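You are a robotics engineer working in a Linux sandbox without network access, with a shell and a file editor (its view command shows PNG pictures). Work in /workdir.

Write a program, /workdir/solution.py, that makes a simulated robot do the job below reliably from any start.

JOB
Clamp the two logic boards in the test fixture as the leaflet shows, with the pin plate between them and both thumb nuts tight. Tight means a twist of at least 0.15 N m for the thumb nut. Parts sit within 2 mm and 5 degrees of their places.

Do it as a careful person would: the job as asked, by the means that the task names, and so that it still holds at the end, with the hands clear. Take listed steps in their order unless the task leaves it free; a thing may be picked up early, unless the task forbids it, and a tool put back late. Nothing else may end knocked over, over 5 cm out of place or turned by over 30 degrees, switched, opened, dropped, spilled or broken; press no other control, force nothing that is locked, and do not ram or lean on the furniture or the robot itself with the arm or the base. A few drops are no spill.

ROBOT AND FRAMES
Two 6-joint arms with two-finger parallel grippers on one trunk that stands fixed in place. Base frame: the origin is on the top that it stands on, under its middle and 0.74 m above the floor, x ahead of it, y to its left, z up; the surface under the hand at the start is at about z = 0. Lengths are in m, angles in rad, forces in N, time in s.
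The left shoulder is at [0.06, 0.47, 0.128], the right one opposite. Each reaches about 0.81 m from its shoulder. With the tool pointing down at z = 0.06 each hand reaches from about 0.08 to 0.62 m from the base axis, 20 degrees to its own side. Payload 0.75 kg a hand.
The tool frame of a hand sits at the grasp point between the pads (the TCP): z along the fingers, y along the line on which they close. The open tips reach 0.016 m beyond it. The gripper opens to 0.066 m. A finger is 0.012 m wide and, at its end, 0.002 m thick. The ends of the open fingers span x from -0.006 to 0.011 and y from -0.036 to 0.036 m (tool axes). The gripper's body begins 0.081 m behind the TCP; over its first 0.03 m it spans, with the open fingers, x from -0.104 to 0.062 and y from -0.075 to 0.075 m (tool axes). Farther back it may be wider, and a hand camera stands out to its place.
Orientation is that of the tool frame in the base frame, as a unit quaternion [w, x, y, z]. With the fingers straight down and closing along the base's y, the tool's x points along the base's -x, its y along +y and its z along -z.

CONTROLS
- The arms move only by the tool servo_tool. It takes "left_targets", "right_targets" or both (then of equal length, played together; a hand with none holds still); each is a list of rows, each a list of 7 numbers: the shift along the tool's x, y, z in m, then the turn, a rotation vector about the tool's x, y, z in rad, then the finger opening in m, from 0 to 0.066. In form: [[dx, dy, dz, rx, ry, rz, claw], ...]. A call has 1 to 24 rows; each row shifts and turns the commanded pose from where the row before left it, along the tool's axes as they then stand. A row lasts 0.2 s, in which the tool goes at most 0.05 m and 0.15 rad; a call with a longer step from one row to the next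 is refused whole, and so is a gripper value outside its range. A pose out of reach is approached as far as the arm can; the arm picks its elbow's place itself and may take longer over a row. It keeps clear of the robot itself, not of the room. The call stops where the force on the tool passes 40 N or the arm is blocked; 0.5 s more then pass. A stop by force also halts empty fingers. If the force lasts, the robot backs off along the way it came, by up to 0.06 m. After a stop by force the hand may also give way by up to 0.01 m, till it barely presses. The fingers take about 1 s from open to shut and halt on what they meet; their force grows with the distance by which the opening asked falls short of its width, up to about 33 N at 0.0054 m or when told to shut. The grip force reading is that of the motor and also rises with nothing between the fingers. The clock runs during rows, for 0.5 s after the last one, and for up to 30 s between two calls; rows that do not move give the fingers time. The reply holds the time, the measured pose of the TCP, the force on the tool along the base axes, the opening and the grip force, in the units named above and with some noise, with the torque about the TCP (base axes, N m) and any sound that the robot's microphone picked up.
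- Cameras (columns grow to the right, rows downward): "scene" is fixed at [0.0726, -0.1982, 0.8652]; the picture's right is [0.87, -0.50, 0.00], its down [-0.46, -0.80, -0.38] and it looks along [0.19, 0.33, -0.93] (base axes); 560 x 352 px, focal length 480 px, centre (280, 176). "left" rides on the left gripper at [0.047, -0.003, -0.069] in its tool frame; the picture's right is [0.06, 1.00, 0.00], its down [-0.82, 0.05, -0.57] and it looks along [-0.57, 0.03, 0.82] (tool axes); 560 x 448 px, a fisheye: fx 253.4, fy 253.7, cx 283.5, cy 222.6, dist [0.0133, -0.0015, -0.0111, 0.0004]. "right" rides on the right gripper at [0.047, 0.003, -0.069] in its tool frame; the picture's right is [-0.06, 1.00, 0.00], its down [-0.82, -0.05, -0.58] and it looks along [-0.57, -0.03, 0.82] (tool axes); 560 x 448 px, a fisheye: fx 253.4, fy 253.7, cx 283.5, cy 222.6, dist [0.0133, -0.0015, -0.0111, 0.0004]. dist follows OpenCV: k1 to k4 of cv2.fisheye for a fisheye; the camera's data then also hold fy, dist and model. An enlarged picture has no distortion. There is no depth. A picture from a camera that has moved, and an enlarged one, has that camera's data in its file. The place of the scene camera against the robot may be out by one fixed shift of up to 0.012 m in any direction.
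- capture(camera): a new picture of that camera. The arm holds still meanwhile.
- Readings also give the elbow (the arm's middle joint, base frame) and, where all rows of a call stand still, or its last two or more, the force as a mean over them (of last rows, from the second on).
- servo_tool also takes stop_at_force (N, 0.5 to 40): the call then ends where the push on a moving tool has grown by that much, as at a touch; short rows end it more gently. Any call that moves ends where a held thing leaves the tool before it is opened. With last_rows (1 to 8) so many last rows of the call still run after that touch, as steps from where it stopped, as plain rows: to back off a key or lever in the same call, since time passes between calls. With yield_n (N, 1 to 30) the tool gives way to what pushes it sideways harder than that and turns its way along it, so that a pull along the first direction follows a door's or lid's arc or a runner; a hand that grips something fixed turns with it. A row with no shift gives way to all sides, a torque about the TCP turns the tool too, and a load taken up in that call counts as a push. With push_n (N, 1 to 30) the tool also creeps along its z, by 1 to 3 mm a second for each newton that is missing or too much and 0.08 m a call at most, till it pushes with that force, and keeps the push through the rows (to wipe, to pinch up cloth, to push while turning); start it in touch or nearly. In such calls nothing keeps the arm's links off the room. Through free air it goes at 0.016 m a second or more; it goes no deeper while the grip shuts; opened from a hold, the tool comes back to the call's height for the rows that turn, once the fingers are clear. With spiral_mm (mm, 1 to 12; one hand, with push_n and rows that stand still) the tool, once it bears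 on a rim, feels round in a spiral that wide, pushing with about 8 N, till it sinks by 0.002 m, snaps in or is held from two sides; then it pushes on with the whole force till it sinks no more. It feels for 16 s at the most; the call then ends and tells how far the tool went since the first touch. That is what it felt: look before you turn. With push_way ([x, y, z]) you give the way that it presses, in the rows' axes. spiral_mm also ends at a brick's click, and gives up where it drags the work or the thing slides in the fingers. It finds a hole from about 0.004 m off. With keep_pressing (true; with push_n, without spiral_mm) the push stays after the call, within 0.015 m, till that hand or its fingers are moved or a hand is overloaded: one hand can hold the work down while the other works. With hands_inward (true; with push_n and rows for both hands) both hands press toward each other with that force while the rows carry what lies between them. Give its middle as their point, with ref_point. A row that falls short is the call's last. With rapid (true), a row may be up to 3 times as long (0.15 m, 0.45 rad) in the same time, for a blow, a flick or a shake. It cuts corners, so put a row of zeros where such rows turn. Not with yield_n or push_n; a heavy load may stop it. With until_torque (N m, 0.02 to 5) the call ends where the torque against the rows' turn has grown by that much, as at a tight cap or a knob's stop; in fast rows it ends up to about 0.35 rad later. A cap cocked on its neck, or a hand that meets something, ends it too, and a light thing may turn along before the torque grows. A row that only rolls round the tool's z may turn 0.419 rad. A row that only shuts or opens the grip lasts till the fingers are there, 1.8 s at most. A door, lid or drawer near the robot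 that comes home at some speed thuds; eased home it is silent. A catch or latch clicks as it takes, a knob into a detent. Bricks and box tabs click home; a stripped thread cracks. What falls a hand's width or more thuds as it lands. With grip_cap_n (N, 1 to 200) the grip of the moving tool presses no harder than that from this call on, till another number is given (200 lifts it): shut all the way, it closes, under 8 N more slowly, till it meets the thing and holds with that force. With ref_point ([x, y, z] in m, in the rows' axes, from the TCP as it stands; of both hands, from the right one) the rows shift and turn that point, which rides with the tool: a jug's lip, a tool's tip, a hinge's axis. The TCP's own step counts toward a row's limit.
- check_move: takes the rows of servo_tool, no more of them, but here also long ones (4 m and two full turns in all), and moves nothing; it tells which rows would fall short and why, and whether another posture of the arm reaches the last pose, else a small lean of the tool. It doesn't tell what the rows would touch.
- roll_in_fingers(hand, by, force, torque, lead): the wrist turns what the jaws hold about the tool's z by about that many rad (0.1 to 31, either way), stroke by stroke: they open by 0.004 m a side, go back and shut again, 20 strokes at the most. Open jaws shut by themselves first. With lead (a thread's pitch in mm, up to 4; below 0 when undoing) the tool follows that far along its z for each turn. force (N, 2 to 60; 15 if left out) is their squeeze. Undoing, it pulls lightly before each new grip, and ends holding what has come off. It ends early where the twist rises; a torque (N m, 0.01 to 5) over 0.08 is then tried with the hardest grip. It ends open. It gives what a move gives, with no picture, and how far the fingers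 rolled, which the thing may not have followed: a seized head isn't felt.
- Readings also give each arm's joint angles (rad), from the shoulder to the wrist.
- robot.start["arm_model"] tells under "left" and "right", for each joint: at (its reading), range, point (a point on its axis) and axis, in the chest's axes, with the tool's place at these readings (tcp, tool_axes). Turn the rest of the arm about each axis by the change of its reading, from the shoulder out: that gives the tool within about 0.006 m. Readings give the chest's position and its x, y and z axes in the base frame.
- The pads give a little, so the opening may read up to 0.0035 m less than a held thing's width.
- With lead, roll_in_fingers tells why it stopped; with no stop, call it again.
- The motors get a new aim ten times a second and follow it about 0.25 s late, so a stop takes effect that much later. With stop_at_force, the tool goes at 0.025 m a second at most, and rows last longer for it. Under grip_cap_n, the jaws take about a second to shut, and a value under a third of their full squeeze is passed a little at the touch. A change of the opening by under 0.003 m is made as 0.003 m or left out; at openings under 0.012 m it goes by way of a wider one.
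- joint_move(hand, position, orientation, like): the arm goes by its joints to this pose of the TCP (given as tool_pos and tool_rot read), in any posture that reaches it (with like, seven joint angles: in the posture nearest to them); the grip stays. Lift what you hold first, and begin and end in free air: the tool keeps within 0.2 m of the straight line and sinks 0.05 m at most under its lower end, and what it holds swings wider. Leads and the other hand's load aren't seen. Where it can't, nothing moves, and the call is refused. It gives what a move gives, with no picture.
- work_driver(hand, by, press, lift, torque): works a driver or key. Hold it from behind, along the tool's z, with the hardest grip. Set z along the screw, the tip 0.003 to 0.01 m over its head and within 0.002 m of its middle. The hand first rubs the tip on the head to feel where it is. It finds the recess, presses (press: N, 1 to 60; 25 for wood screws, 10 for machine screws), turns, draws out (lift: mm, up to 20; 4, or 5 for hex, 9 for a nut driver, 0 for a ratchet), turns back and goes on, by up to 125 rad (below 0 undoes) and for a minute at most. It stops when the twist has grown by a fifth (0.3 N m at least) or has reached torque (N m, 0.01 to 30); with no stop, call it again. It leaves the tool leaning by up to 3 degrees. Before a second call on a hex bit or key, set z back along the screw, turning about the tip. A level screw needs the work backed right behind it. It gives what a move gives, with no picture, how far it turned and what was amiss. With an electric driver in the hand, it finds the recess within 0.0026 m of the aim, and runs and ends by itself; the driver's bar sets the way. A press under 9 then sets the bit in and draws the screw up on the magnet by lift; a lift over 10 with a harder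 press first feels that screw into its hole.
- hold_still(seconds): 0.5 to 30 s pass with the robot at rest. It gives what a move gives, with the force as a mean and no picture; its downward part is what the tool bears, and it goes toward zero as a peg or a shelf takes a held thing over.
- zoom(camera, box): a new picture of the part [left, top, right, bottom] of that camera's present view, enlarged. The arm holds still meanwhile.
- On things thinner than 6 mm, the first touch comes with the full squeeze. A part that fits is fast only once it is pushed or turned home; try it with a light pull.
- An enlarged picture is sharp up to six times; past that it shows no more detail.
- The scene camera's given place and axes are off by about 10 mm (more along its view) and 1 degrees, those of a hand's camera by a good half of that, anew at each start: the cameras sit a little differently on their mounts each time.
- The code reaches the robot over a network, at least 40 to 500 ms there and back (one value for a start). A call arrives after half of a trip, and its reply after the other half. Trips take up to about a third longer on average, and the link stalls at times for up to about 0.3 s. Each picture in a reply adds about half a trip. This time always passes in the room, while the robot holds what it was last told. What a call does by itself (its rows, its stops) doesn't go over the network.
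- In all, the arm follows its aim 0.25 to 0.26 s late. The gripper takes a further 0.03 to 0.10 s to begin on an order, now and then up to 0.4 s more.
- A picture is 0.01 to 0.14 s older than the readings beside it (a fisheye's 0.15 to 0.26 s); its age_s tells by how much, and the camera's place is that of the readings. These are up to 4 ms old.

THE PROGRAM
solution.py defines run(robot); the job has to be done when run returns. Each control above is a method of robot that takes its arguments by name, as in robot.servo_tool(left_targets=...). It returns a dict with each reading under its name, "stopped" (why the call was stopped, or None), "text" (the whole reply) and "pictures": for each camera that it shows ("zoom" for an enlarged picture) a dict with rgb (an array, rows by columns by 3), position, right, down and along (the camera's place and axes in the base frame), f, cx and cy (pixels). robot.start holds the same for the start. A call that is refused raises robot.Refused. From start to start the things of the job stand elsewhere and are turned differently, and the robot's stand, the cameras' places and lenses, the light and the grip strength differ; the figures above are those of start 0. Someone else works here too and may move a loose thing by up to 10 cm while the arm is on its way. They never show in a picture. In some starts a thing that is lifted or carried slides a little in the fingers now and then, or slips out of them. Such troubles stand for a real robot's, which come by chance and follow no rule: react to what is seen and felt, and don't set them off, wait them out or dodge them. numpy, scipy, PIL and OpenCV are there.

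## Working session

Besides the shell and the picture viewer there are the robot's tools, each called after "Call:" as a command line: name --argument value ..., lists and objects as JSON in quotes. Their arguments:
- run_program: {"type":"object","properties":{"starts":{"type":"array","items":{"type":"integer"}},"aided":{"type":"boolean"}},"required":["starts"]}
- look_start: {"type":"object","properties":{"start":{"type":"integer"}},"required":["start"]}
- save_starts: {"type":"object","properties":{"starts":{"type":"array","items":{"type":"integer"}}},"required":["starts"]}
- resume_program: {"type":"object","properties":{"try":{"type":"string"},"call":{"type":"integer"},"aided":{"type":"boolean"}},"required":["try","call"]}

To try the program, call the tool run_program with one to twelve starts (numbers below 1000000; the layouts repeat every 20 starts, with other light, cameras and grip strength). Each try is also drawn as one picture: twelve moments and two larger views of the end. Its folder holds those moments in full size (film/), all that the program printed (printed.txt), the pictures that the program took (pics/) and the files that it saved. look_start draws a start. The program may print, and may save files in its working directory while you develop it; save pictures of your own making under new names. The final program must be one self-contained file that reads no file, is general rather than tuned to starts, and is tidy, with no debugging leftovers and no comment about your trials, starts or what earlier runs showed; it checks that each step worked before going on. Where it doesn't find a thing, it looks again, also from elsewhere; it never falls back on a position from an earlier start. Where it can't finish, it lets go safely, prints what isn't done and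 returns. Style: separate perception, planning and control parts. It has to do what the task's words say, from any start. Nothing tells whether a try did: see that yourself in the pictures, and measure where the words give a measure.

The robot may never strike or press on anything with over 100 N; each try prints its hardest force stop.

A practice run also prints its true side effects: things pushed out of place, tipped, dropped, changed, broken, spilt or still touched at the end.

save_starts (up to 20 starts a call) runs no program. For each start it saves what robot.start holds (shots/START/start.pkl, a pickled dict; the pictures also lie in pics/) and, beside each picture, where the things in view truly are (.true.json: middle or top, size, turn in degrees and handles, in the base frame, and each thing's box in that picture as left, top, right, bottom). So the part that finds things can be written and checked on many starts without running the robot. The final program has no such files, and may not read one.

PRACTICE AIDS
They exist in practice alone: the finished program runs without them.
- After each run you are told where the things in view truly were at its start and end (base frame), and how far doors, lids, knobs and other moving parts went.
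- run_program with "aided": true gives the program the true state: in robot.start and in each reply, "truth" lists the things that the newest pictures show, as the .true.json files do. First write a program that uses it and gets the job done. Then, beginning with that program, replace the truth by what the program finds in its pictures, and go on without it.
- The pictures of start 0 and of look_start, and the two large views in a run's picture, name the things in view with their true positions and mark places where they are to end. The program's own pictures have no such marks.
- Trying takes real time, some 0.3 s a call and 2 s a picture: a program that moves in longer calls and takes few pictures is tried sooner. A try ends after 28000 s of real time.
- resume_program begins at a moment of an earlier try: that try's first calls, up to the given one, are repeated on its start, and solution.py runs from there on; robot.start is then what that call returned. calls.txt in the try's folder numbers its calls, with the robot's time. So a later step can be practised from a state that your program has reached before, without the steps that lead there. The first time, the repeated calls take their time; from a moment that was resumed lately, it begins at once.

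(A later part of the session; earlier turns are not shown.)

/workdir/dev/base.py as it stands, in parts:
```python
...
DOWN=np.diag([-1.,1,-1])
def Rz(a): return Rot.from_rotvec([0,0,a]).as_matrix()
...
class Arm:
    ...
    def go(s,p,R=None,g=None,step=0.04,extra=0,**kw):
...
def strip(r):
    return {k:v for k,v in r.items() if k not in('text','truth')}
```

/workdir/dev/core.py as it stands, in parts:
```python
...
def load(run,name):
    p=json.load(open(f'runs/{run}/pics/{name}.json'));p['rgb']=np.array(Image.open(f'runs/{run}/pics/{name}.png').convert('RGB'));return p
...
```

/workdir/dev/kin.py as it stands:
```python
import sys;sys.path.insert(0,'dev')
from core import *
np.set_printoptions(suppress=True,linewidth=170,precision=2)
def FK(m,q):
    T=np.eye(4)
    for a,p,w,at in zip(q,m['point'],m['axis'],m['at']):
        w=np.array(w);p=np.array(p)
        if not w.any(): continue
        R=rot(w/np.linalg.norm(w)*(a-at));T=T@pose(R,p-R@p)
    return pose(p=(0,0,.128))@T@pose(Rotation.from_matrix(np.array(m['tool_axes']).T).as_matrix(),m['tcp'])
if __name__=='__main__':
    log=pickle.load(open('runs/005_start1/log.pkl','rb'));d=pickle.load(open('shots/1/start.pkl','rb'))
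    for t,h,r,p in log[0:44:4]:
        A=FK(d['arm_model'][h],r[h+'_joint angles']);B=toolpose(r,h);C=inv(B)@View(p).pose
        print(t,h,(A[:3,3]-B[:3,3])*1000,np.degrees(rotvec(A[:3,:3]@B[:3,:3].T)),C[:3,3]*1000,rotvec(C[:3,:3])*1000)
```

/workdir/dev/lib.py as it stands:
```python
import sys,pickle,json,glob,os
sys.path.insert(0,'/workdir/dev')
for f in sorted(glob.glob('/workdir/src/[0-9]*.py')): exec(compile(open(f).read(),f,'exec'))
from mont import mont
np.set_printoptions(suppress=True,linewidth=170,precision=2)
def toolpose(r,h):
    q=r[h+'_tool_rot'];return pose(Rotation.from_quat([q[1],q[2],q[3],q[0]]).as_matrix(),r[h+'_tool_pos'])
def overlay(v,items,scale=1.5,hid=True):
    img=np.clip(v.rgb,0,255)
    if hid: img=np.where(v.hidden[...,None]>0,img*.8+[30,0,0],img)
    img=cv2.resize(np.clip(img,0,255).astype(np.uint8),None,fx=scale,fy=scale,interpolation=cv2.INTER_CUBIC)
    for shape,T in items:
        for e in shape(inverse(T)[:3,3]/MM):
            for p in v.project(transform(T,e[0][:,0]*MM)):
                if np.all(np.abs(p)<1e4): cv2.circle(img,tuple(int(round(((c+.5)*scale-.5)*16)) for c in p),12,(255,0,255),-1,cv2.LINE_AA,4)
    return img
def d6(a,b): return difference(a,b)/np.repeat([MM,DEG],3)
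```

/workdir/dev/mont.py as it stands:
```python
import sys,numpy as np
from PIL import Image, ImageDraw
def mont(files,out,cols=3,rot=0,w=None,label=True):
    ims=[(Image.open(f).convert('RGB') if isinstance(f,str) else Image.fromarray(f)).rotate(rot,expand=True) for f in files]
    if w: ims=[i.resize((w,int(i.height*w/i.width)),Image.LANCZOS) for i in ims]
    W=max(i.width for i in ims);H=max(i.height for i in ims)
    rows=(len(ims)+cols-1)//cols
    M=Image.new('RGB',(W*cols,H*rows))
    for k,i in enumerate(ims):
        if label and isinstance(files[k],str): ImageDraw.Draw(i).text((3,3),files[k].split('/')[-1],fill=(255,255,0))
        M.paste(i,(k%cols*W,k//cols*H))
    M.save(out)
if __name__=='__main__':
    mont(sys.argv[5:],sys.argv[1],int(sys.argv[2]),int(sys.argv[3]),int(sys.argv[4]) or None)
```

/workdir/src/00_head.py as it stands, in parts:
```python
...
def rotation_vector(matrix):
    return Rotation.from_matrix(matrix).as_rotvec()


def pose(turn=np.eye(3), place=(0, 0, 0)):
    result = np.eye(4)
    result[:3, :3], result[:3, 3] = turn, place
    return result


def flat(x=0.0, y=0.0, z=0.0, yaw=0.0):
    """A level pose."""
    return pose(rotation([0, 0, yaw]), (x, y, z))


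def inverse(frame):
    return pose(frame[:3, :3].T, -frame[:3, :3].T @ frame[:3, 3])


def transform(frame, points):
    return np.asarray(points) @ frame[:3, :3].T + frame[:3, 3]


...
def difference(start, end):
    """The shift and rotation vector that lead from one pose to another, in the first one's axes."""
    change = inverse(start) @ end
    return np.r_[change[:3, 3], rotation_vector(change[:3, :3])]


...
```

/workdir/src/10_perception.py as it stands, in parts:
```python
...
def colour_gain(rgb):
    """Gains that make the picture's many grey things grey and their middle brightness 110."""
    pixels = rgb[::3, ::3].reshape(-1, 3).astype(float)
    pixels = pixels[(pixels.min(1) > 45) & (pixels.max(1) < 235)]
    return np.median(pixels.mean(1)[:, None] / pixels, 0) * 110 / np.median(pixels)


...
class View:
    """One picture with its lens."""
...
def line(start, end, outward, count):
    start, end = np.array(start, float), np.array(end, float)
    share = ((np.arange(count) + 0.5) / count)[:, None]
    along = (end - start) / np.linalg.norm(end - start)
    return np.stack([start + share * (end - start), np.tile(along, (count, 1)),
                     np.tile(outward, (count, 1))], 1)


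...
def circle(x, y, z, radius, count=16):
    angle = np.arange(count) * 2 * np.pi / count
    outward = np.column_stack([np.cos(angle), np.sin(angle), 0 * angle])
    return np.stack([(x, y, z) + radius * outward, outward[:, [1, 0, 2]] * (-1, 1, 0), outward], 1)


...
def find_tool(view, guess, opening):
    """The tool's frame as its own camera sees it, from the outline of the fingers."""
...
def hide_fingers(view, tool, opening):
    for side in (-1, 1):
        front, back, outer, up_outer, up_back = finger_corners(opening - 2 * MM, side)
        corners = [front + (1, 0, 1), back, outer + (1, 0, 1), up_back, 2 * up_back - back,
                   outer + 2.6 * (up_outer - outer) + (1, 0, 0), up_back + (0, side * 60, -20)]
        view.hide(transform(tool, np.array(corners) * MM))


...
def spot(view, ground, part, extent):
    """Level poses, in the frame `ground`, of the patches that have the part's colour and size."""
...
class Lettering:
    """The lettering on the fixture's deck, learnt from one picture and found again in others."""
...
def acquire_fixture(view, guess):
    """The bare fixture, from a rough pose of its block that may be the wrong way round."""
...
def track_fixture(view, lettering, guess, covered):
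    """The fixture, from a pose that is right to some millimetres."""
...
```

```bash
cd /workdir; cat > dev/t2.py <<'EOF'
exec(open('/workdir/dev/lib.py').read())
from kin import FK
def IK(m,T,q):
    q=np.array(q,float)
    for _ in range(6):
        A=FK(m,q);J=np.column_stack([difference(A,FK(m,q+1e-6*e))/1e-6 for e in np.eye(7)]);q=q+np.linalg.lstsq(J,difference(A,T),rcond=1e-6)[0]
    return q
for s in map(int,sys.argv[1:]):
    log=pickle.load(open(f'runs/006_start{s}/log.pkl','rb'));st=pickle.load(open(f'shots/{s}/start.pkl','rb'));m=st['arm_model']['right']
    gain=colour_gain(st['pictures']['right']['rgb']);v=View(st['pictures']['right'],gain);nom=inverse(v.given)@toolpose(st,'right');tool=find_tool(v,nom,.066).frame
    F=flat(.205,-.025,.006,-np.pi/2);L=None;out=[]
    for tag,h,p,R,r,pic in log:
        T=toolpose(r,h);cmd=pose(R,p);qc=IK(m,cmd,r['right_joint angles']);q=IK(m,T,qc)
        txt=''
        if pic:
            v=View(pic,gain);hide_fingers(v,tool,.066);ground=tool@inverse(T)@flat(z=.006)
            if L is None:
                f=acquire_fixture(v,ground@spot(v,ground,BLOCK,((.05,.45),(-.3,.3)))[0]);L=Lettering(v,f.frame)
            else:
                c=spot(v,tool@inverse(E@T)@flat(z=.006),BLOCK,((.05,.45),(-.3,.3)));f=acquire_fixture(v,tool@inverse(E@T)@flat(z=.006)@c[0]) if c else None
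                f=track_fixture(v,L,f.frame if f and f.share>.6 else tool@inverse(E@T)@F,())
            W=F@inverse(f.frame)@tool;E=W@inverse(T);out.append((tag,q,T,W,v.given,f.frame,tool))
            txt=f'true-read {(W[:3,3]-T[:3,3])/MM} {rotation_vector(E[:3,:3])/DEG} {f.share:.2f}'
        if pic or tag in('hold','step0','step2'): print(tag,((p-[.205,-.025,.1])/MM).round(1),((T[:3,3]-[.205,-.025,.1])/MM).round(1),np.delete((q-qc)*1000,2).round(0).astype(int),txt)
    pickle.dump(out,open(f'dev/e{s}.pkl','wb'))
EOF
python3 dev/t2.py 1
```

```text
arrive [0. 0. 0.] [-0.9  1.5  6.4] [  6  -5 -14  -7  14  13] true-read [-5.28  6.12  3.18] [ 2.4   2.24 -2.54] 0.92
hold [0. 0. 0.] [-1.1  1.2  5.8] [  6  -6 -10  -7  11  13] 
hold [0. 0. 0.] [-1.1  1.2  5.3] [ 6 -5 -9 -7 10 10] 
hold [0. 0. 0.] [-1.   1.   4.8] [  6  -4 -10  -8  12  10] 
hold [0. 0. 0.] [-1.   0.9  4.4] [ 6 -4 -9 -8 10 10] true-read [-5.25  6.18  2.35] [ 2.41  2.23 -2.69] 0.93
step0 [1.5 0.  0. ] [-0.5  0.8  4. ] [ 8 -3 -9 -9 12 13] 
step0 [3. 0. 0.] [1.4 0.3 3.6] [ 7 -4 -6 -9 10 12] 
step0 [4.5 0.  0. ] [ 3.2 -0.5  3. ] [ 6 -6 -1 -9  7 13] true-read [-5.19  6.28  2.42] [ 2.46  2.25 -2.54] 0.92
step0 [6. 0. 0.] [ 4.  -0.8  2.9] [ 7 -7  2 -9  6 12] 
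step0 [7.5 0.  0. ] [ 5.2 -0.8  2. ] [  8  -5   1 -10   6  13] 
step0 [9. 0. 0.] [ 7.4 -1.6  0.8] [ 6 -5  5 -9  4 10] true-read [-4.98  6.01  2.49] [ 2.48  2.24 -2.74] 0.90
step0 [7.5 0.  0. ] [ 7.5 -1.5  0.5] [ 3 -2  2 -9  5  7] 
step0 [6. 0. 0.] [ 7.5 -1.5  0.5] [ 0 -1 -1 -9  6  4] 
step0 [4.5 0.  0. ] [ 6.8 -1.4  0.5] [-2  1 -3 -9  6  1] true-read [-4.94  6.16  2.37] [ 2.46  2.24 -2.7 ] 0.92
step0 [3. 0. 0.] [ 6.1 -1.3  0.4] [-3  2 -4 -9  7  1] 
step0 [1.5 0.  0. ] [ 3.9 -0.6  0.2] [-1  4 -6 -9  7  3] 
step0 [0. 0. 0.] [ 2.9 -0.2  0.3] [-2  5 -9 -9  9  2] true-read [-5.08  6.08  2.28] [ 2.42  2.25 -2.63] 0.92
step0 [-1.5  0.   0. ] [ 2.1 -0.7 -0.6] [-4  6 -8 -8  8  0] 
step0 [-3.  0.  0.] [-1.   0.  -1.3] [-1  8 -8 -8  6  3] 
step0 [-4.5  0.   0. ] [-1.7 -0.1 -1.8] [ -2   9  -8 -10   7   3] true-read [-5.06  6.21  2.32] [ 2.45  2.28 -2.57] 0.92
step0 [-6.  0.  0.] [-3.6 -0.5 -3.5] [-1 10 -4 -9  3  2] 
step0 [-7.5  0.   0. ] [-5.4 -1.2 -4.9] [-1 12 -2 -9  4  3] 
step0 [-9.  0.  0.] [-7.3 -0.6 -4.9] [ 0 13 -5 -9  5  4] true-read [-4.97  6.04  2.37] [ 2.43  2.24 -2.64] 0.92
step0 [-7.5  0.   0. ] [-7.3 -0.7 -4.9] [ 3 12 -2 -9  4  7] 
step0 [-6.  0.  0.] [-6.6 -0.9 -4.7] [ 4 10  0 -9  3  9] 
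step0 [-4.5  0.   0. ] [-5.5 -1.2 -4.7] [ 5  9  2 -9  3  9] true-read [-5.31  6.19  2.46] [ 2.48  2.21 -2.68] 0.93
step0 [-3.  0.  0.] [-4.5 -1.3 -4.4] [  6   6   5 -10   0  10] 
step0 [-1.5  0.   0. ] [-3.4 -1.6 -4.1] [  7   5   7 -10   0  10] 
step0 [0. 0. 0.] [-2.  -1.8 -3.3] [  7   3   6 -10   2  10] true-read [-5.29  6.33  1.86] [ 2.5   2.27 -2.74] 0.91
step1 [0.  4.5 0. ] [0.3 2.2 1.4] [ 1 -7  7 -8  2  5] true-read [-5.28  6.15  2.26] [ 2.43  2.27 -2.63] 0.91
step1 [0. 9. 0.] [1.3 6.6 0.4] [-1 -6  8 -8  0  3] true-read [-5.06  6.05  2.27] [ 2.37  2.28 -2.61] 0.93
step1 [0.  4.5 0. ] [ 1.3  5.7 -1.2] [  2  11 -13  -8   9   6] true-read [-5.35  6.13  2.19] [ 2.44  2.25 -2.62] 0.93
step1 [0. 0. 0.] [-0.3  0.5 -8.3] [  5  23  -8 -10   6  10] true-read [-5.09  6.2   2.27] [ 2.4   2.29 -2.68] 0.92
step1 [ 0.  -4.5  0. ] [-0.1 -4.9 -8.9] [  4  21  -3 -10   2   9] true-read [-5.29  6.43  2.31] [ 2.44  2.31 -2.72] 0.91
step1 [ 0. -9.  0.] [-0.5 -7.2 -8.4] [  6  26 -13  -8   6  10] true-read [-5.14  6.38  2.01] [ 2.42  2.2  -2.74] 0.90
step1 [ 0.  -4.5  0. ] [-0.3 -6.2 -6.8] [ 3 13  3 -9  2  8] true-read [-5.12  6.07  2.2 ] [ 2.51  2.21 -2.73] 0.91
step1 [0. 0. 0.] [ 0.9 -2.3 -1. ] [ 0 -2  7 -9  0  5] true-read [-5.09  5.83  2.13] [ 2.41  2.29 -2.69] 0.92
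step2 [0.  0.  1.5] [ 1.1 -2.   0.5] [ 0 -1  6 -9  0  5] 
step2 [0. 0. 3.] [ 0.8 -2.3  1.2] [ 0 -1  7 -8  0  4] 
step2 [0.  0.  4.5] [ 0.8 -2.5  1.3] [ 1  2  8 -9 -1  5] true-read [-4.95  6.27  2.21] [ 2.51  2.27 -2.68] 0.92
step2 [0. 0. 6.] [ 1.2 -1.5  4.1] [ 0  2  3 -8  1  4] 
step2 [0.  0.  7.5] [ 1.1 -1.7  4.2] [ 0  5  4 -9  0  5] 
step2 [0. 0. 9.] [ 0.9 -2.1  4.9] [  1   6   5 -10   1   5] true-read [-5.09  6.17  2.23] [ 2.47  2.33 -2.65] 0.92
step2 [0.  0.  7.5] [ 1.  -2.   5.1] [  1   5   1 -10   6   5] 
step2 [0. 0. 6.] [ 1.3 -1.2  5.2] [ 0  4 -4 -9  9  5] 
step2 [0.  0.  4.5] [ 1.2 -0.5  4.9] [ 1  2 -5 -9  7  5] true-read [-5.06  6.16  2.39] [ 2.51  2.28 -2.61] 0.93
step2 [0. 0. 3.] [ 1.3 -0.2  4.4] [ 0  2 -8 -7 10  4] 
step2 [0.  0.  1.5] [ 1.6 -0.2  3.5] [ 0 -1 -6 -9  7  5] 
step2 [0. 0. 0.] [1.5 0.4 2.9] [ 1 -1 -8 -8  6  5] true-read [-5.1   6.11  2.49] [ 2.47  2.27 -2.62] 0.92
step2 [ 0.   0.  -1.5] [1.6 0.  1.5] [ 0 -3 -6 -8  6  4] 
step2 [ 0.  0. -3.] [ 1.4 -0.3  0.6] [ 0 -5 -5 -8  7  5] 
step2 [ 0.   0.  -4.5] [1.5 0.1 0.2] [ 1 -5 -8 -9  9  5] true-read [-5.21  6.28  2.22] [ 2.52  2.28 -2.62] 0.92
step2 [ 0.  0. -6.] [ 1.5  0.5 -1. ] [ 1 -6 -7 -8  6  5] 
step2 [ 0.   0.  -7.5] [ 1.4  0.7 -1.8] [  1  -5 -12  -9  12   6] 
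step2 [ 0.  0. -9.] [ 1.3  0.6 -3.5] [  1  -6 -10  -7  10   5] true-read [-4.91  6.26  2.69] [ 2.43  2.21 -2.63] 0.92
step2 [ 0.   0.  -7.5] [ 1.3  0.6 -3.9] [ 1 -4 -6 -7  5  5] 
step2 [ 0.  0. -6.] [ 1.2  0.4 -4. ] [ 1 -3 -2 -7  0  5] 
step2 [ 0.   0.  -4.5] [ 1.1 -0.4 -3.7] [ 1  0 -3 -8  5  4] true-read [-5.07  6.2   2.2 ] [ 2.52  2.22 -2.72] 0.91
step2 [ 0.  0. -3.] [ 1.  -1.2 -4. ] [ 1  1  2 -9  2  5] 
step2 [ 0.   0.  -1.5] [ 0.5 -1.8 -3.8] [ 2  3  3 -9  3  6] 
step2 [0. 0. 0.] [ 0.5 -1.9 -3.6] [ 2  4  6 -9 -1  6] true-read [-4.99  6.2   2.63] [ 2.42  2.29 -2.66] 0.92
dither0.004 [0. 0. 0.] [ 0.4 -1.4 -2.3] [ 2  4  1 -9  4  6] true-read [-4.88  6.12  2.12] [ 2.48  2.29 -2.65] 0.93
dither0.004 [2. 2. 2.] [3.  1.1 2.3] [ 1  1 -3 -9  6  5] true-read [-5.17  6.44  2.27] [ 2.52  2.28 -2.65] 0.91
dither0.004 [0. 0. 0.] [ 0.6 -1.5 -3.8] [ 2  8  0 -9  5  6] true-read [-5.35  6.12  2.32] [ 2.49  2.27 -2.66] 0.93
dither0.008 [0. 0. 0.] [ 0.1 -0.4 -4. ] [ 3  9  0 -9  0  8] true-read [-5.07  6.04  2.13] [ 2.38  2.33 -2.65] 0.94
dither0.008 [2. 2. 2.] [ 1.6  1.7 -1. ] [ 4  9 -4 -8  6  8] true-read [-5.21  6.1   2.29] [ 2.46  2.23 -2.64] 0.93
dither0.008 [0. 0. 0.] [ 0.1 -0.8 -3.9] [ 3  7  2 -9  0  7] true-read [-4.92  6.29  2.26] [ 2.36  2.33 -2.66] 0.93
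roll [ 0.  0. 20.] [ 0.3 -1.9  8.1] [ 0 24  3 -5  3 -2] true-read [-4.77  5.89  2.12] [ 2.85  2.2  -2.63] 0.93
roll [ 0.  0. 20.] [ 0.7 -1.6 10.2] [ 0 19  3 -7  2 -1] true-read [-4.94  5.38  2.51] [ 3.07  2.07 -2.65] 0.96
roll [ 0.  0. 20.] [ 0.3 -1.3 10.8] [ 0 16  5 -4 -2 -6] true-read [-4.92  5.5   2.47] [ 3.17  1.75 -2.64] 0.97
roll [ 0.  0. 20.] [ 0.1 -1.5 11.7] [ 1 17  1 -4  4 -2] true-read [-5.26  5.11  2.18] [ 3.17  1.38 -2.55] 0.96
roll [ 0.  0. 20.] [ 0.3 -1.5 12.5] [ 0 16  1 -5  5 -5] true-read [-5.55  5.21  2.3 ] [ 2.77  1.13 -2.69] 0.89
roll [ 0.  0. 20.] [ 0.1 -1.7 13.4] [ 1 16 -2 -5 10  6] true-read [-5.02  5.18  2.15] [ 3.25  1.75 -2.63] 0.97
roll [ 0.  0. 20.] [ 0.3 -0.8 13.9] [ 0 14 -1 -3  4  4] true-read [-5.01  5.79  2.25] [ 2.75  2.25 -2.61] 0.95
roll [ 0.  0. 20.] [ 0.2 -0.8 14.2] [ 1 13  0 -4  3  6] true-read [-5.5   5.91  2.18] [ 2.26  2.18 -2.65] 0.92
tilt [ 0.  0. 20.] [ 0.4  0.1 12.2] [  4  21  -8 -11   8  -3] true-read [-4.59  6.29  3.18] [ 2.5   2.35 -2.59] 0.89
tilt [ 0.  0. 20.] [-0.2 -1.6 20.6] [ 1 -5  6 -5  1  3] true-read [-5.43  5.52  1.46] [ 2.6   2.32 -2.53] 0.91
tilt [ 0.  0. 20.] [ 0.8  0.6 11.7] [  2  26 -14  -7  12   5] true-read [-4.68  6.17  2.58] [ 2.31  2.13 -2.68] 0.89
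tilt [ 0.  0. 20.] [ 0.6  0.1 12.3] [ 0 19 -4 -3  3 -1] true-read [-5.3   5.89  1.94] [ 2.52  2.44 -2.48] 0.93
far [ 0.  0. 80.] [-0.9 -3.1 71.1] [ 2  6 20 -6 -3  7] true-read [-4.94  5.51  2.13] [ 2.41  2.4  -2.17] 0.91
far [40.  0. 60.] [40.2 -5.  62. ] [ -3 -13  15  -4   5   2] true-read [-4.65  5.34  1.96] [ 2.63  2.05 -2.26] 0.93
far [-40.   0.  60.] [-38.3   2.1  52.1] [  0  25 -11  -6   4   0] true-read [-5.73  5.96  2.28] [ 2.32  2.47 -2.37] 0.93
far [  0. -60.  60.] [  0.6 -59.1  52.4] [ 3 20 -3 -7  1  9] true-read [-5.2   6.29  1.9 ] [ 2.51  2.23 -2.5 ] 0.87
far [ 0. 40. 60.] [-0.1 38.6 57. ] [ 2 -1 12 -6 -5  1] true-read [-4.87  5.32  2.62] [ 2.45  2.4  -2.07] 0.94
far [  0.   0. -10.] [ -5.4  -0.2 -20.4] [13 20  4 -6  0 17] true-read [-5.34  6.31  2.35] [ 2.39  2.2  -2.74] 0.91
```

```bash
cd /workdir; cat > dev/kinematics.py <<'EOF'
class Chain:
    """An arm's kinematics, from the model in robot.start."""

    def __init__(self, start, side):
        model = start['arm_model'][side]
        self.used = [i for i, axis in enumerate(model['axis']) if any(axis)]
        chest = pose(Rotation.from_matrix(np.array(start['chest axes']).T).as_matrix(), start['chest position'])
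        self.points = transform(chest, np.array(model['point'])[self.used])
        self.axes = np.array(model['axis'])[self.used] @ chest[:3, :3].T
        self.axes /= np.linalg.norm(self.axes, axis=1)[:, None]
        self.home = np.array(model['at'])[self.used]
        self.limits = np.array(model['range'])[self.used]
        self.tool = chest @ pose(Rotation.from_matrix(np.array(model['tool_axes']).T).as_matrix(), model['tcp'])

    def forward(self, joints):
        """The tool's pose and its Jacobian (base axes)."""
        frame, points, axes = np.eye(4), [], []
        turns = Rotation.from_rotvec(self.axes * (joints - self.home)[:, None]).as_matrix()
        for turn, point, axis in zip(turns, self.points, self.axes):
            points.append(transform(frame, point))
            axes.append(frame[:3, :3] @ axis)
            frame = frame @ pose(turn, point - turn @ point)
        frame = frame @ self.tool
        return frame, np.hstack([np.cross(axes, frame[:3, 3] - np.array(points)), axes]).T

    def solve(self, target, joints):
        """The joint angles near the given ones that reach a pose, or None."""
        for _ in range(40):
            frame, jacobian = self.forward(joints)
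            error = gap(frame, target)
            if np.abs(error).max() < 1e-6:
                return joints
            step = np.linalg.solve(jacobian.T @ jacobian + 1e-6 * np.eye(6), jacobian.T @ error)
            joints = joints + step * min(1, 0.4 / np.abs(step).max())
        return None
def gap(a,b): return np.r_[b[:3,3]-a[:3,3],rotation_vector(b[:3,:3]@a[:3,:3].T)]
EOF
cat > dev/exp2.py <<'EOF'
def run(robot):
    L=Arm(robot,'left');R=Arm(robot,'right');log=[]
    L.go([0.25,0.2,0.22],DOWN)
    A=R;ch=Chain(robot.start,'right');rng=np.random.default_rng(0)
    C=np.array([0.205,-0.025,0.12])
    A.go(C,Rz(1.57)@DOWN,extra=2)
    def meas():
        q=np.array(A.last['right_joint angles'])[ch.used];T=pose(A.meas()[1],A.meas()[0])
        F,J=ch.forward(q);W=np.diag(1/np.array([1e-4]*3+[8e-4]*3))
        return q+np.linalg.lstsq(np.vstack([W@J,np.eye(6)/6e-4]),np.r_[W@gap(F,T),np.zeros(6)],rcond=None)[0]
    q0=ch.solve(pose(A.R,A.p),meas());qc=q0.copy()
    def cmd(qs,tag):
        rows=[]
        for q in qs:
            T=ch.forward(q)[0];rows.append([*map(float,difference(pose(A.R,A.p),T)),0.066]);A.R,A.p=T[:3,:3],T[:3,3]
        a=meas();A.last=robot.servo_tool(right_targets=rows);log.append((tag,np.array(qs),a,meas(),strip(A.last)))
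    step=np.array([1,2,2,2,2,2])*1e-3
    for s in [1]*24+[0]*4+[-1]*36+[0]*4+[1]*24:
        qc=qc+s*step*np.array([1,1,-1,1,1,1]);cmd([qc],'ramp')
    amp=np.array([10,24,18,14,14,12])*1e-3;mid=-np.array([3,9,-2,-8,5,6])*1e-3
    for k in range(90):
        q=meas();u=rng.uniform(-1,1,6)*amp;u-=np.clip(0.5*(q-q0),-.004,.004)
        cmd([q+mid+u],'rand')
    for k in range(90):
        q=meas();u=rng.uniform(-1,1,6)*amp*1.3;u-=np.clip(0.5*(q-q0),-.004,.004)
        cmd([q+mid+u,q+mid+u,q+mid],'pulse')
    pickle.dump(log,open('log.pkl','wb'))
EOF
cat src/00_head.py dev/kinematics.py dev/base.py dev/exp2.py | sed "s/^        print(s.h,'cmd'.*/        if s.last['stopped']: print(s.last['stopped'])/" > solution.py
cat > dev/plot.py <<'EOF'
import numpy as np,cv2
def plot(series,title='',W=560,H=380,xr=None,yr=None):
    img=np.full((H,W,3),255,np.uint8);X=np.concatenate([s[0] for s in series]);Y=np.concatenate([s[1] for s in series])
    xr=xr or (X.min(),X.max()+1e-9);yr=yr or (Y.min(),Y.max()+1e-9)
    f=lambda x,y:(int(40+(x-xr[0])/(xr[1]-xr[0])*(W-50)),int(H-20-(y-yr[0])/(yr[1]-yr[0])*(H-40)))
    def ticks(a,b):
        s=10**np.floor(np.log10((b-a)/4));s*=[1,2,5,10][np.searchsorted([1.5,3,7],(b-a)/6/s)];return np.arange(np.ceil(a/s)*s,b,s)
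    for x in ticks(*xr): cv2.line(img,f(x,yr[0]),f(x,yr[1]),(225,)*3);cv2.putText(img,f'{x:.3g}',(f(x,0)[0]-8,H-5),0,.4,(0,0,0))
    for y in ticks(*yr): cv2.line(img,f(xr[0],y),f(xr[1],y),(225,)*3);cv2.putText(img,f'{y:.3g}',(2,f(0,y)[1]+4),0,.4,(0,0,0))
    for (x,y,*o),c in zip(series,[(220,0,0),(0,0,220),(0,150,0),(200,120,0),(150,0,150),(0,0,0)]*4):
        P=[f(a,b) for a,b in zip(x,y)]
        for p in P: cv2.circle(img,p,2,c,-1)
        if o: cv2.polylines(img,[np.array(P)],False,c,1)
    cv2.putText(img,title,(45,14),0,.5,(0,0,0));return img
EOF
```

```text
(no output)
```

Call:
run_program --starts '[1,3]' --aided true

```text
start 1: the program ran to its end; ended at 266 s after 274 calls; force stops 0; side effects: none; picture: runs/007_start1/film.png
truly, at the start (base frame, m): green logic board middle [0.185, 0.125, 0.016], turned -104.0 degrees; pin plate middle [0.172, -0.17, 0.017], turned -69.0 degrees; blue logic board middle [0.272, -0.175, 0.016], turned -12.0 degrees; pressure bar middle [0.27, 0.145, 0.018], turned -81.0 degrees; thumb nut middle [0.287, 0.01, 0.014], turned 124.0 degrees; thumb nut middle [0.3, -0.06, 0.014], turned 90.0 degrees; test fixture leaflet middle [0.477, -0.108, 0.133], turned -92.0 degrees; test fixture middle [0.205, -0.025, 0.035], turned -90.0 degrees; grey job board middle [0.23, -0.025, 0.007], turned -90.0 degrees; pencil middle [0.553, -0.419, 0.089], turned -29.0 degrees; pen middle [0.556, -0.45, 0.075], turned 29.0 degrees; marker pen middle [0.583, -0.418, 0.072], turned 17.0 degrees; pen middle [0.605, -0.421, 0.075], turned -152.0 degrees
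truly, at the end (base frame, m): green logic board middle [0.185, 0.125, 0.016], turned -104.0 degrees; pin plate middle [0.172, -0.17, 0.017], turned -69.0 degrees; blue logic board middle [0.272, -0.175, 0.016], turned -12.0 degrees; pressure bar middle [0.27, 0.145, 0.018], turned -81.0 degrees; thumb nut middle [0.287, 0.01, 0.014], turned 124.0 degrees; thumb nut middle [0.3, -0.06, 0.014], turned 90.0 degrees; test fixture middle [0.205, -0.025, 0.035], turned -90.0 degrees; grey job board middle [0.23, -0.025, 0.007], turned -90.0 degrees; test fixture leaflet middle [0.477, -0.108, 0.133], turned -92.0 degrees

start 3: the program ran to its end; ended at 251 s after 274 calls; force stops 0; side effects: none; picture: runs/007_start3/film.png
truly, at the start (base frame, m): green logic board middle [0.185, 0.125, 0.016], turned -104.0 degrees; pin plate middle [0.172, -0.17, 0.017], turned -69.0 degrees; blue logic board middle [0.272, -0.175, 0.016], turned -12.0 degrees; pressure bar middle [0.27, 0.145, 0.018], turned -81.0 degrees; thumb nut middle [0.31, -0.006, 0.014], turned 53.0 degrees; thumb nut middle [0.3, -0.06, 0.014], turned 90.0 degrees; test fixture leaflet middle [0.494, 0.008, 0.133], turned -84.0 degrees; test fixture middle [0.205, -0.025, 0.035], turned -90.0 degrees; grey job board middle [0.23, -0.025, 0.007], turned -90.0 degrees; pencil middle [0.553, -0.419, 0.089], turned -29.0 degrees; pen middle [0.556, -0.45, 0.075], turned 29.0 degrees; marker pen middle [0.583, -0.418, 0.072], turned 17.0 degrees; pen pot middle [0.581, -0.434, 0.049], turned -90.0 degrees; pen middle [0.58, -0.462, 0.075], turned 91.0 degrees
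truly, at the end (base frame, m): green logic board middle [0.185, 0.125, 0.016], turned -104.0 degrees; pin plate middle [0.172, -0.17, 0.017], turned -69.0 degrees; blue logic board middle [0.272, -0.175, 0.016], turned -12.0 degrees; pressure bar middle [0.27, 0.145, 0.018], turned -81.0 degrees; thumb nut middle [0.31, -0.006, 0.014], turned 53.0 degrees; thumb nut middle [0.3, -0.06, 0.014], turned 90.0 degrees; test fixture middle [0.205, -0.025, 0.035], turned -90.0 degrees; grey job board middle [0.23, -0.025, 0.007], turned -90.0 degrees; test fixture leaflet middle [0.494, 0.008, 0.133], turned -84.0 degrees
```

```bash
cd /workdir; ls -la . src dev runs; cat src/00_head.py; cat dev/kinematics.py; cat dev/plot.py; cat dev/lib.py
```

```text
.:
total 40
drwxr-xr-x  8 agent agent 4096 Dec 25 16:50 .
drwxr-xr-x 22 root  root  4096 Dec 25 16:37 ..
drwxr-xr-x  2 agent agent 4096 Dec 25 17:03 dev
drwxr-xr-x  2 agent agent 4096 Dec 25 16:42 pics
drwxr-xr-x 10 agent agent 4096 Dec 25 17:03 runs
drwxr-xr-x 22 agent agent 4096 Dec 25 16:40 shots
-rw-r--r--  1 agent agent 7176 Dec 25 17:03 solution.py
drwxr-xr-x  2 agent agent 4096 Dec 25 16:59 src
drwxr-xr-x  3 agent agent 4096 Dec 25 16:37 start0

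dev:
total 140
drwxr-xr-x 2 agent agent  4096 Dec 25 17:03 .
drwxr-xr-x 8 agent agent  4096 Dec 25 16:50 ..
-rw-r--r-- 1 agent agent  2369 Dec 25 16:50 ba0.py
-rw-r--r-- 1 agent agent  2201 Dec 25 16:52 ba1.py
-rw-r--r-- 1 agent agent  2301 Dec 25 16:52 ba2.py
-rw-r--r-- 1 agent agent  2075 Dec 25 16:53 ba3.py
-rw-r--r-- 1 agent agent  2801 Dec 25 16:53 ba4.py
-rw-r--r-- 1 agent agent  1519 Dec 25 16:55 ba5.py
-rw-r--r-- 1 agent agent  1998 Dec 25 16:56 ba6.py
-rw-r--r-- 1 agent agent  2063 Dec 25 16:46 base.py
-rw-r--r-- 1 agent agent  6002 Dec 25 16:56 core.py
-rw-r--r-- 1 agent agent 37217 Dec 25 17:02 e1.pkl
-rw-r--r-- 1 agent agent  1442 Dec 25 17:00 exp1.py
-rw-r--r-- 1 agent agent  1411 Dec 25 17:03 exp2.py
-rw-r--r-- 1 agent agent   783 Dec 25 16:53 f0.pkl
-rw-r--r-- 1 agent agent  1094 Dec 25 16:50 fixposes.pkl
-rw-r--r-- 1 agent agent  1094 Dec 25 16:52 fixposes2.pkl
-rw-r--r-- 1 agent agent   808 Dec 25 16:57 kin.py
-rw-r--r-- 1 agent agent  1941 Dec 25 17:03 kinematics.py
-rw-r--r-- 1 agent agent   957 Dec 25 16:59 lib.py
-rw-r--r-- 1 agent agent   771 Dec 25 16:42 mont.py
-rw-r--r-- 1 agent agent  1925 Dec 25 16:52 partposes.pkl
-rw-r--r-- 1 agent agent  1073 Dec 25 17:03 plot.py
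-rw-r--r-- 1 agent agent  1248 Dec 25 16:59 t1.py
-rw-r--r-- 1 agent agent  1742 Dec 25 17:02 t2.py

runs:
total 40
drwxr-xr-x 10 agent agent 4096 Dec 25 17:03 .
drwxr-xr-x  8 agent agent 4096 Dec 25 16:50 ..
drwxr-xr-x  3 agent agent 4096 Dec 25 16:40 002_start1
drwxr-xr-x  4 agent agent 4096 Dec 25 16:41 003_start0
drwxr-xr-x  4 agent agent 4096 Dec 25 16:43 004_start0
drwxr-xr-x  4 agent agent 4096 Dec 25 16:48 005_start1
drwxr-xr-x  4 agent agent 4096 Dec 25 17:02 006_start1
drwxr-xr-x  4 agent agent 4096 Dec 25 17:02 006_start3
drwxr-xr-x  4 agent agent 4096 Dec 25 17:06 007_start1
drwxr-xr-x  4 agent agent 4096 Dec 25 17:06 007_start3

src:
total 36
drwxr-xr-x 2 agent agent  4096 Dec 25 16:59 .
drwxr-xr-x 8 agent agent  4096 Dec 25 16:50 ..
-rw-r--r-- 1 agent agent  1930 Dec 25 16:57 00_head.py
-rw-r--r-- 1 agent agent 22286 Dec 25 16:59 10_perception.py
"""Clamps two logic boards and the pin plate in the test fixture and tightens both thumb nuts.

The file has five parts: geometry, perception, planning, control and the job itself.
Poses are 4 x 4 matrices. A thing's own frame lies in the middle of its underside, x along
its length (ports at -x) and z up. Lengths are in m unless multiplied by MM.
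"""
from dataclasses import dataclass

import cv2
import numpy as np
from scipy.spatial.transform import Rotation

MM = 1e-3
DEG = np.pi / 180


# ======================================================================================
# Geometry
# ======================================================================================

def rotation(vector):
    return Rotation.from_rotvec(vector).as_matrix()


def rotation_vector(matrix):
    return Rotation.from_matrix(matrix).as_rotvec()


def pose(turn=np.eye(3), place=(0, 0, 0)):
    result = np.eye(4)
    result[:3, :3], result[:3, 3] = turn, place
    return result


def flat(x=0.0, y=0.0, z=0.0, yaw=0.0):
    """A level pose."""
    return pose(rotation([0, 0, yaw]), (x, y, z))


def inverse(frame):
    return pose(frame[:3, :3].T, -frame[:3, :3].T @ frame[:3, 3])


def transform(frame, points):
    return np.asarray(points) @ frame[:3, :3].T + frame[:3, 3]


def nudge(step):
    """The pose made of a shift and a rotation vector."""
    return pose(rotation(step[3:]), step[:3])


def difference(start, end):
    """The shift and rotation vector that lead from one pose to another, in the first one's axes."""
    change = inverse(start) @ end
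    return np.r_[change[:3, 3], rotation_vector(change[:3, :3])]


def yaw_of(frame):
    return np.arctan2(frame[1, 0], frame[0, 0])


def tilt_of(frame):
    return np.arccos(np.clip(frame[2, 2], -1, 1))


def levelled(frame):
    return flat(*frame[:3, 3], yaw_of(frame))


def wrap(angle, period=2 * np.pi):
    return (angle + period / 2) % period - period / 2


class Chain:
    """An arm's kinematics, from the model in robot.start."""

    def __init__(self, start, side):
        model = start['arm_model'][side]
        self.used = [i for i, axis in enumerate(model['axis']) if any(axis)]
        chest = pose(Rotation.from_matrix(np.array(start['chest axes']).T).as_matrix(), start['chest position'])
        self.points = transform(chest, np.array(model['point'])[self.used])
        self.axes = np.array(model['axis'])[self.used] @ chest[:3, :3].T
        self.axes /= np.linalg.norm(self.axes, axis=1)[:, None]
        self.home = np.array(model['at'])[self.used]
        self.limits = np.array(model['range'])[self.used]
        self.tool = chest @ pose(Rotation.from_matrix(np.array(model['tool_axes']).T).as_matrix(), model['tcp'])

    def forward(self, joints):
        """The tool's pose and its Jacobian (base axes)."""
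        frame, points, axes = np.eye(4), [], []
        turns = Rotation.from_rotvec(self.axes * (joints - self.home)[:, None]).as_matrix()
        for turn, point, axis in zip(turns, self.points, self.axes):
            points.append(transform(frame, point))
            axes.append(frame[:3, :3] @ axis)
            frame = frame @ pose(turn, point - turn @ point)
        frame = frame @ self.tool
        return frame, np.hstack([np.cross(axes, frame[:3, 3] - np.array(points)), axes]).T

    def solve(self, target, joints):
        """The joint angles near the given ones that reach a pose, or None."""
        for _ in range(40):
            frame, jacobian = self.forward(joints)
            error = gap(frame, target)
            if np.abs(error).max() < 1e-6:
                return joints
            step = np.linalg.solve(jacobian.T @ jacobian + 1e-6 * np.eye(6), jacobian.T @ error)
            joints = joints + step * min(1, 0.4 / np.abs(step).max())
        return None
def gap(a,b): return np.r_[b[:3,3]-a[:3,3],rotation_vector(b[:3,:3]@a[:3,:3].T)]
import numpy as np,cv2
def plot(series,title='',W=560,H=380,xr=None,yr=None):
    img=np.full((H,W,3),255,np.uint8);X=np.concatenate([s[0] for s in series]);Y=np.concatenate([s[1] for s in series])
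    xr=xr or (X.min(),X.max()+1e-9);yr=yr or (Y.min(),Y.max()+1e-9)
    f=lambda x,y:(int(40+(x-xr[0])/(xr[1]-xr[0])*(W-50)),int(H-20-(y-yr[0])/(yr[1]-yr[0])*(H-40)))
    def ticks(a,b):
        s=10**np.floor(np.log10((b-a)/4));s*=[1,2,5,10][np.searchsorted([1.5,3,7],(b-a)/6/s)];return np.arange(np.ceil(a/s)*s,b,s)
    for x in ticks(*xr): cv2.line(img,f(x,yr[0]),f(x,yr[1]),(225,)*3);cv2.putText(img,f'{x:.3g}',(f(x,0)[0]-8,H-5),0,.4,(0,0,0))
    for y in ticks(*yr): cv2.line(img,f(xr[0],y),f(xr[1],y),(225,)*3);cv2.putText(img,f'{y:.3g}',(2,f(0,y)[1]+4),0,.4,(0,0,0))
    for (x,y,*o),c in zip(series,[(220,0,0),(0,0,220),(0,150,0),(200,120,0),(150,0,150),(0,0,0)]*4):
        P=[f(a,b) for a,b in zip(x,y)]
        for p in P: cv2.circle(img,p,2,c,-1)
        if o: cv2.polylines(img,[np.array(P)],False,c,1)
    cv2.putText(img,title,(45,14),0,.5,(0,0,0));return img
import sys,pickle,json,glob,os
sys.path.insert(0,'/workdir/dev')
for f in sorted(glob.glob('/workdir/src/[0-9]*.py')): exec(compile(open(f).read(),f,'exec'))
from mont import mont
np.set_printoptions(suppress=True,linewidth=170,precision=2)
def toolpose(r,h):
    q=r[h+'_tool_rot'];return pose(Rotation.from_quat([q[1],q[2],q[3],q[0]]).as_matrix(),r[h+'_tool_pos'])
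def overlay(v,items,scale=1.5,hid=True):
    img=np.clip(v.rgb,0,255)
    if hid: img=np.where(v.hidden[...,None]>0,img*.8+[30,0,0],img)
    img=cv2.resize(np.clip(img,0,255).astype(np.uint8),None,fx=scale,fy=scale,interpolation=cv2.INTER_CUBIC)
    for shape,T in items:
        for e in shape(inverse(T)[:3,3]/MM):
            for p in v.project(transform(T,e[0][:,0]*MM)):
                if np.all(np.abs(p)<1e4): cv2.circle(img,tuple(int(round(((c+.5)*scale-.5)*16)) for c in p),12,(255,0,255),-1,cv2.LINE_AA,4)
    return img
def d6(a,b): return difference(a,b)/np.repeat([MM,DEG],3)
```

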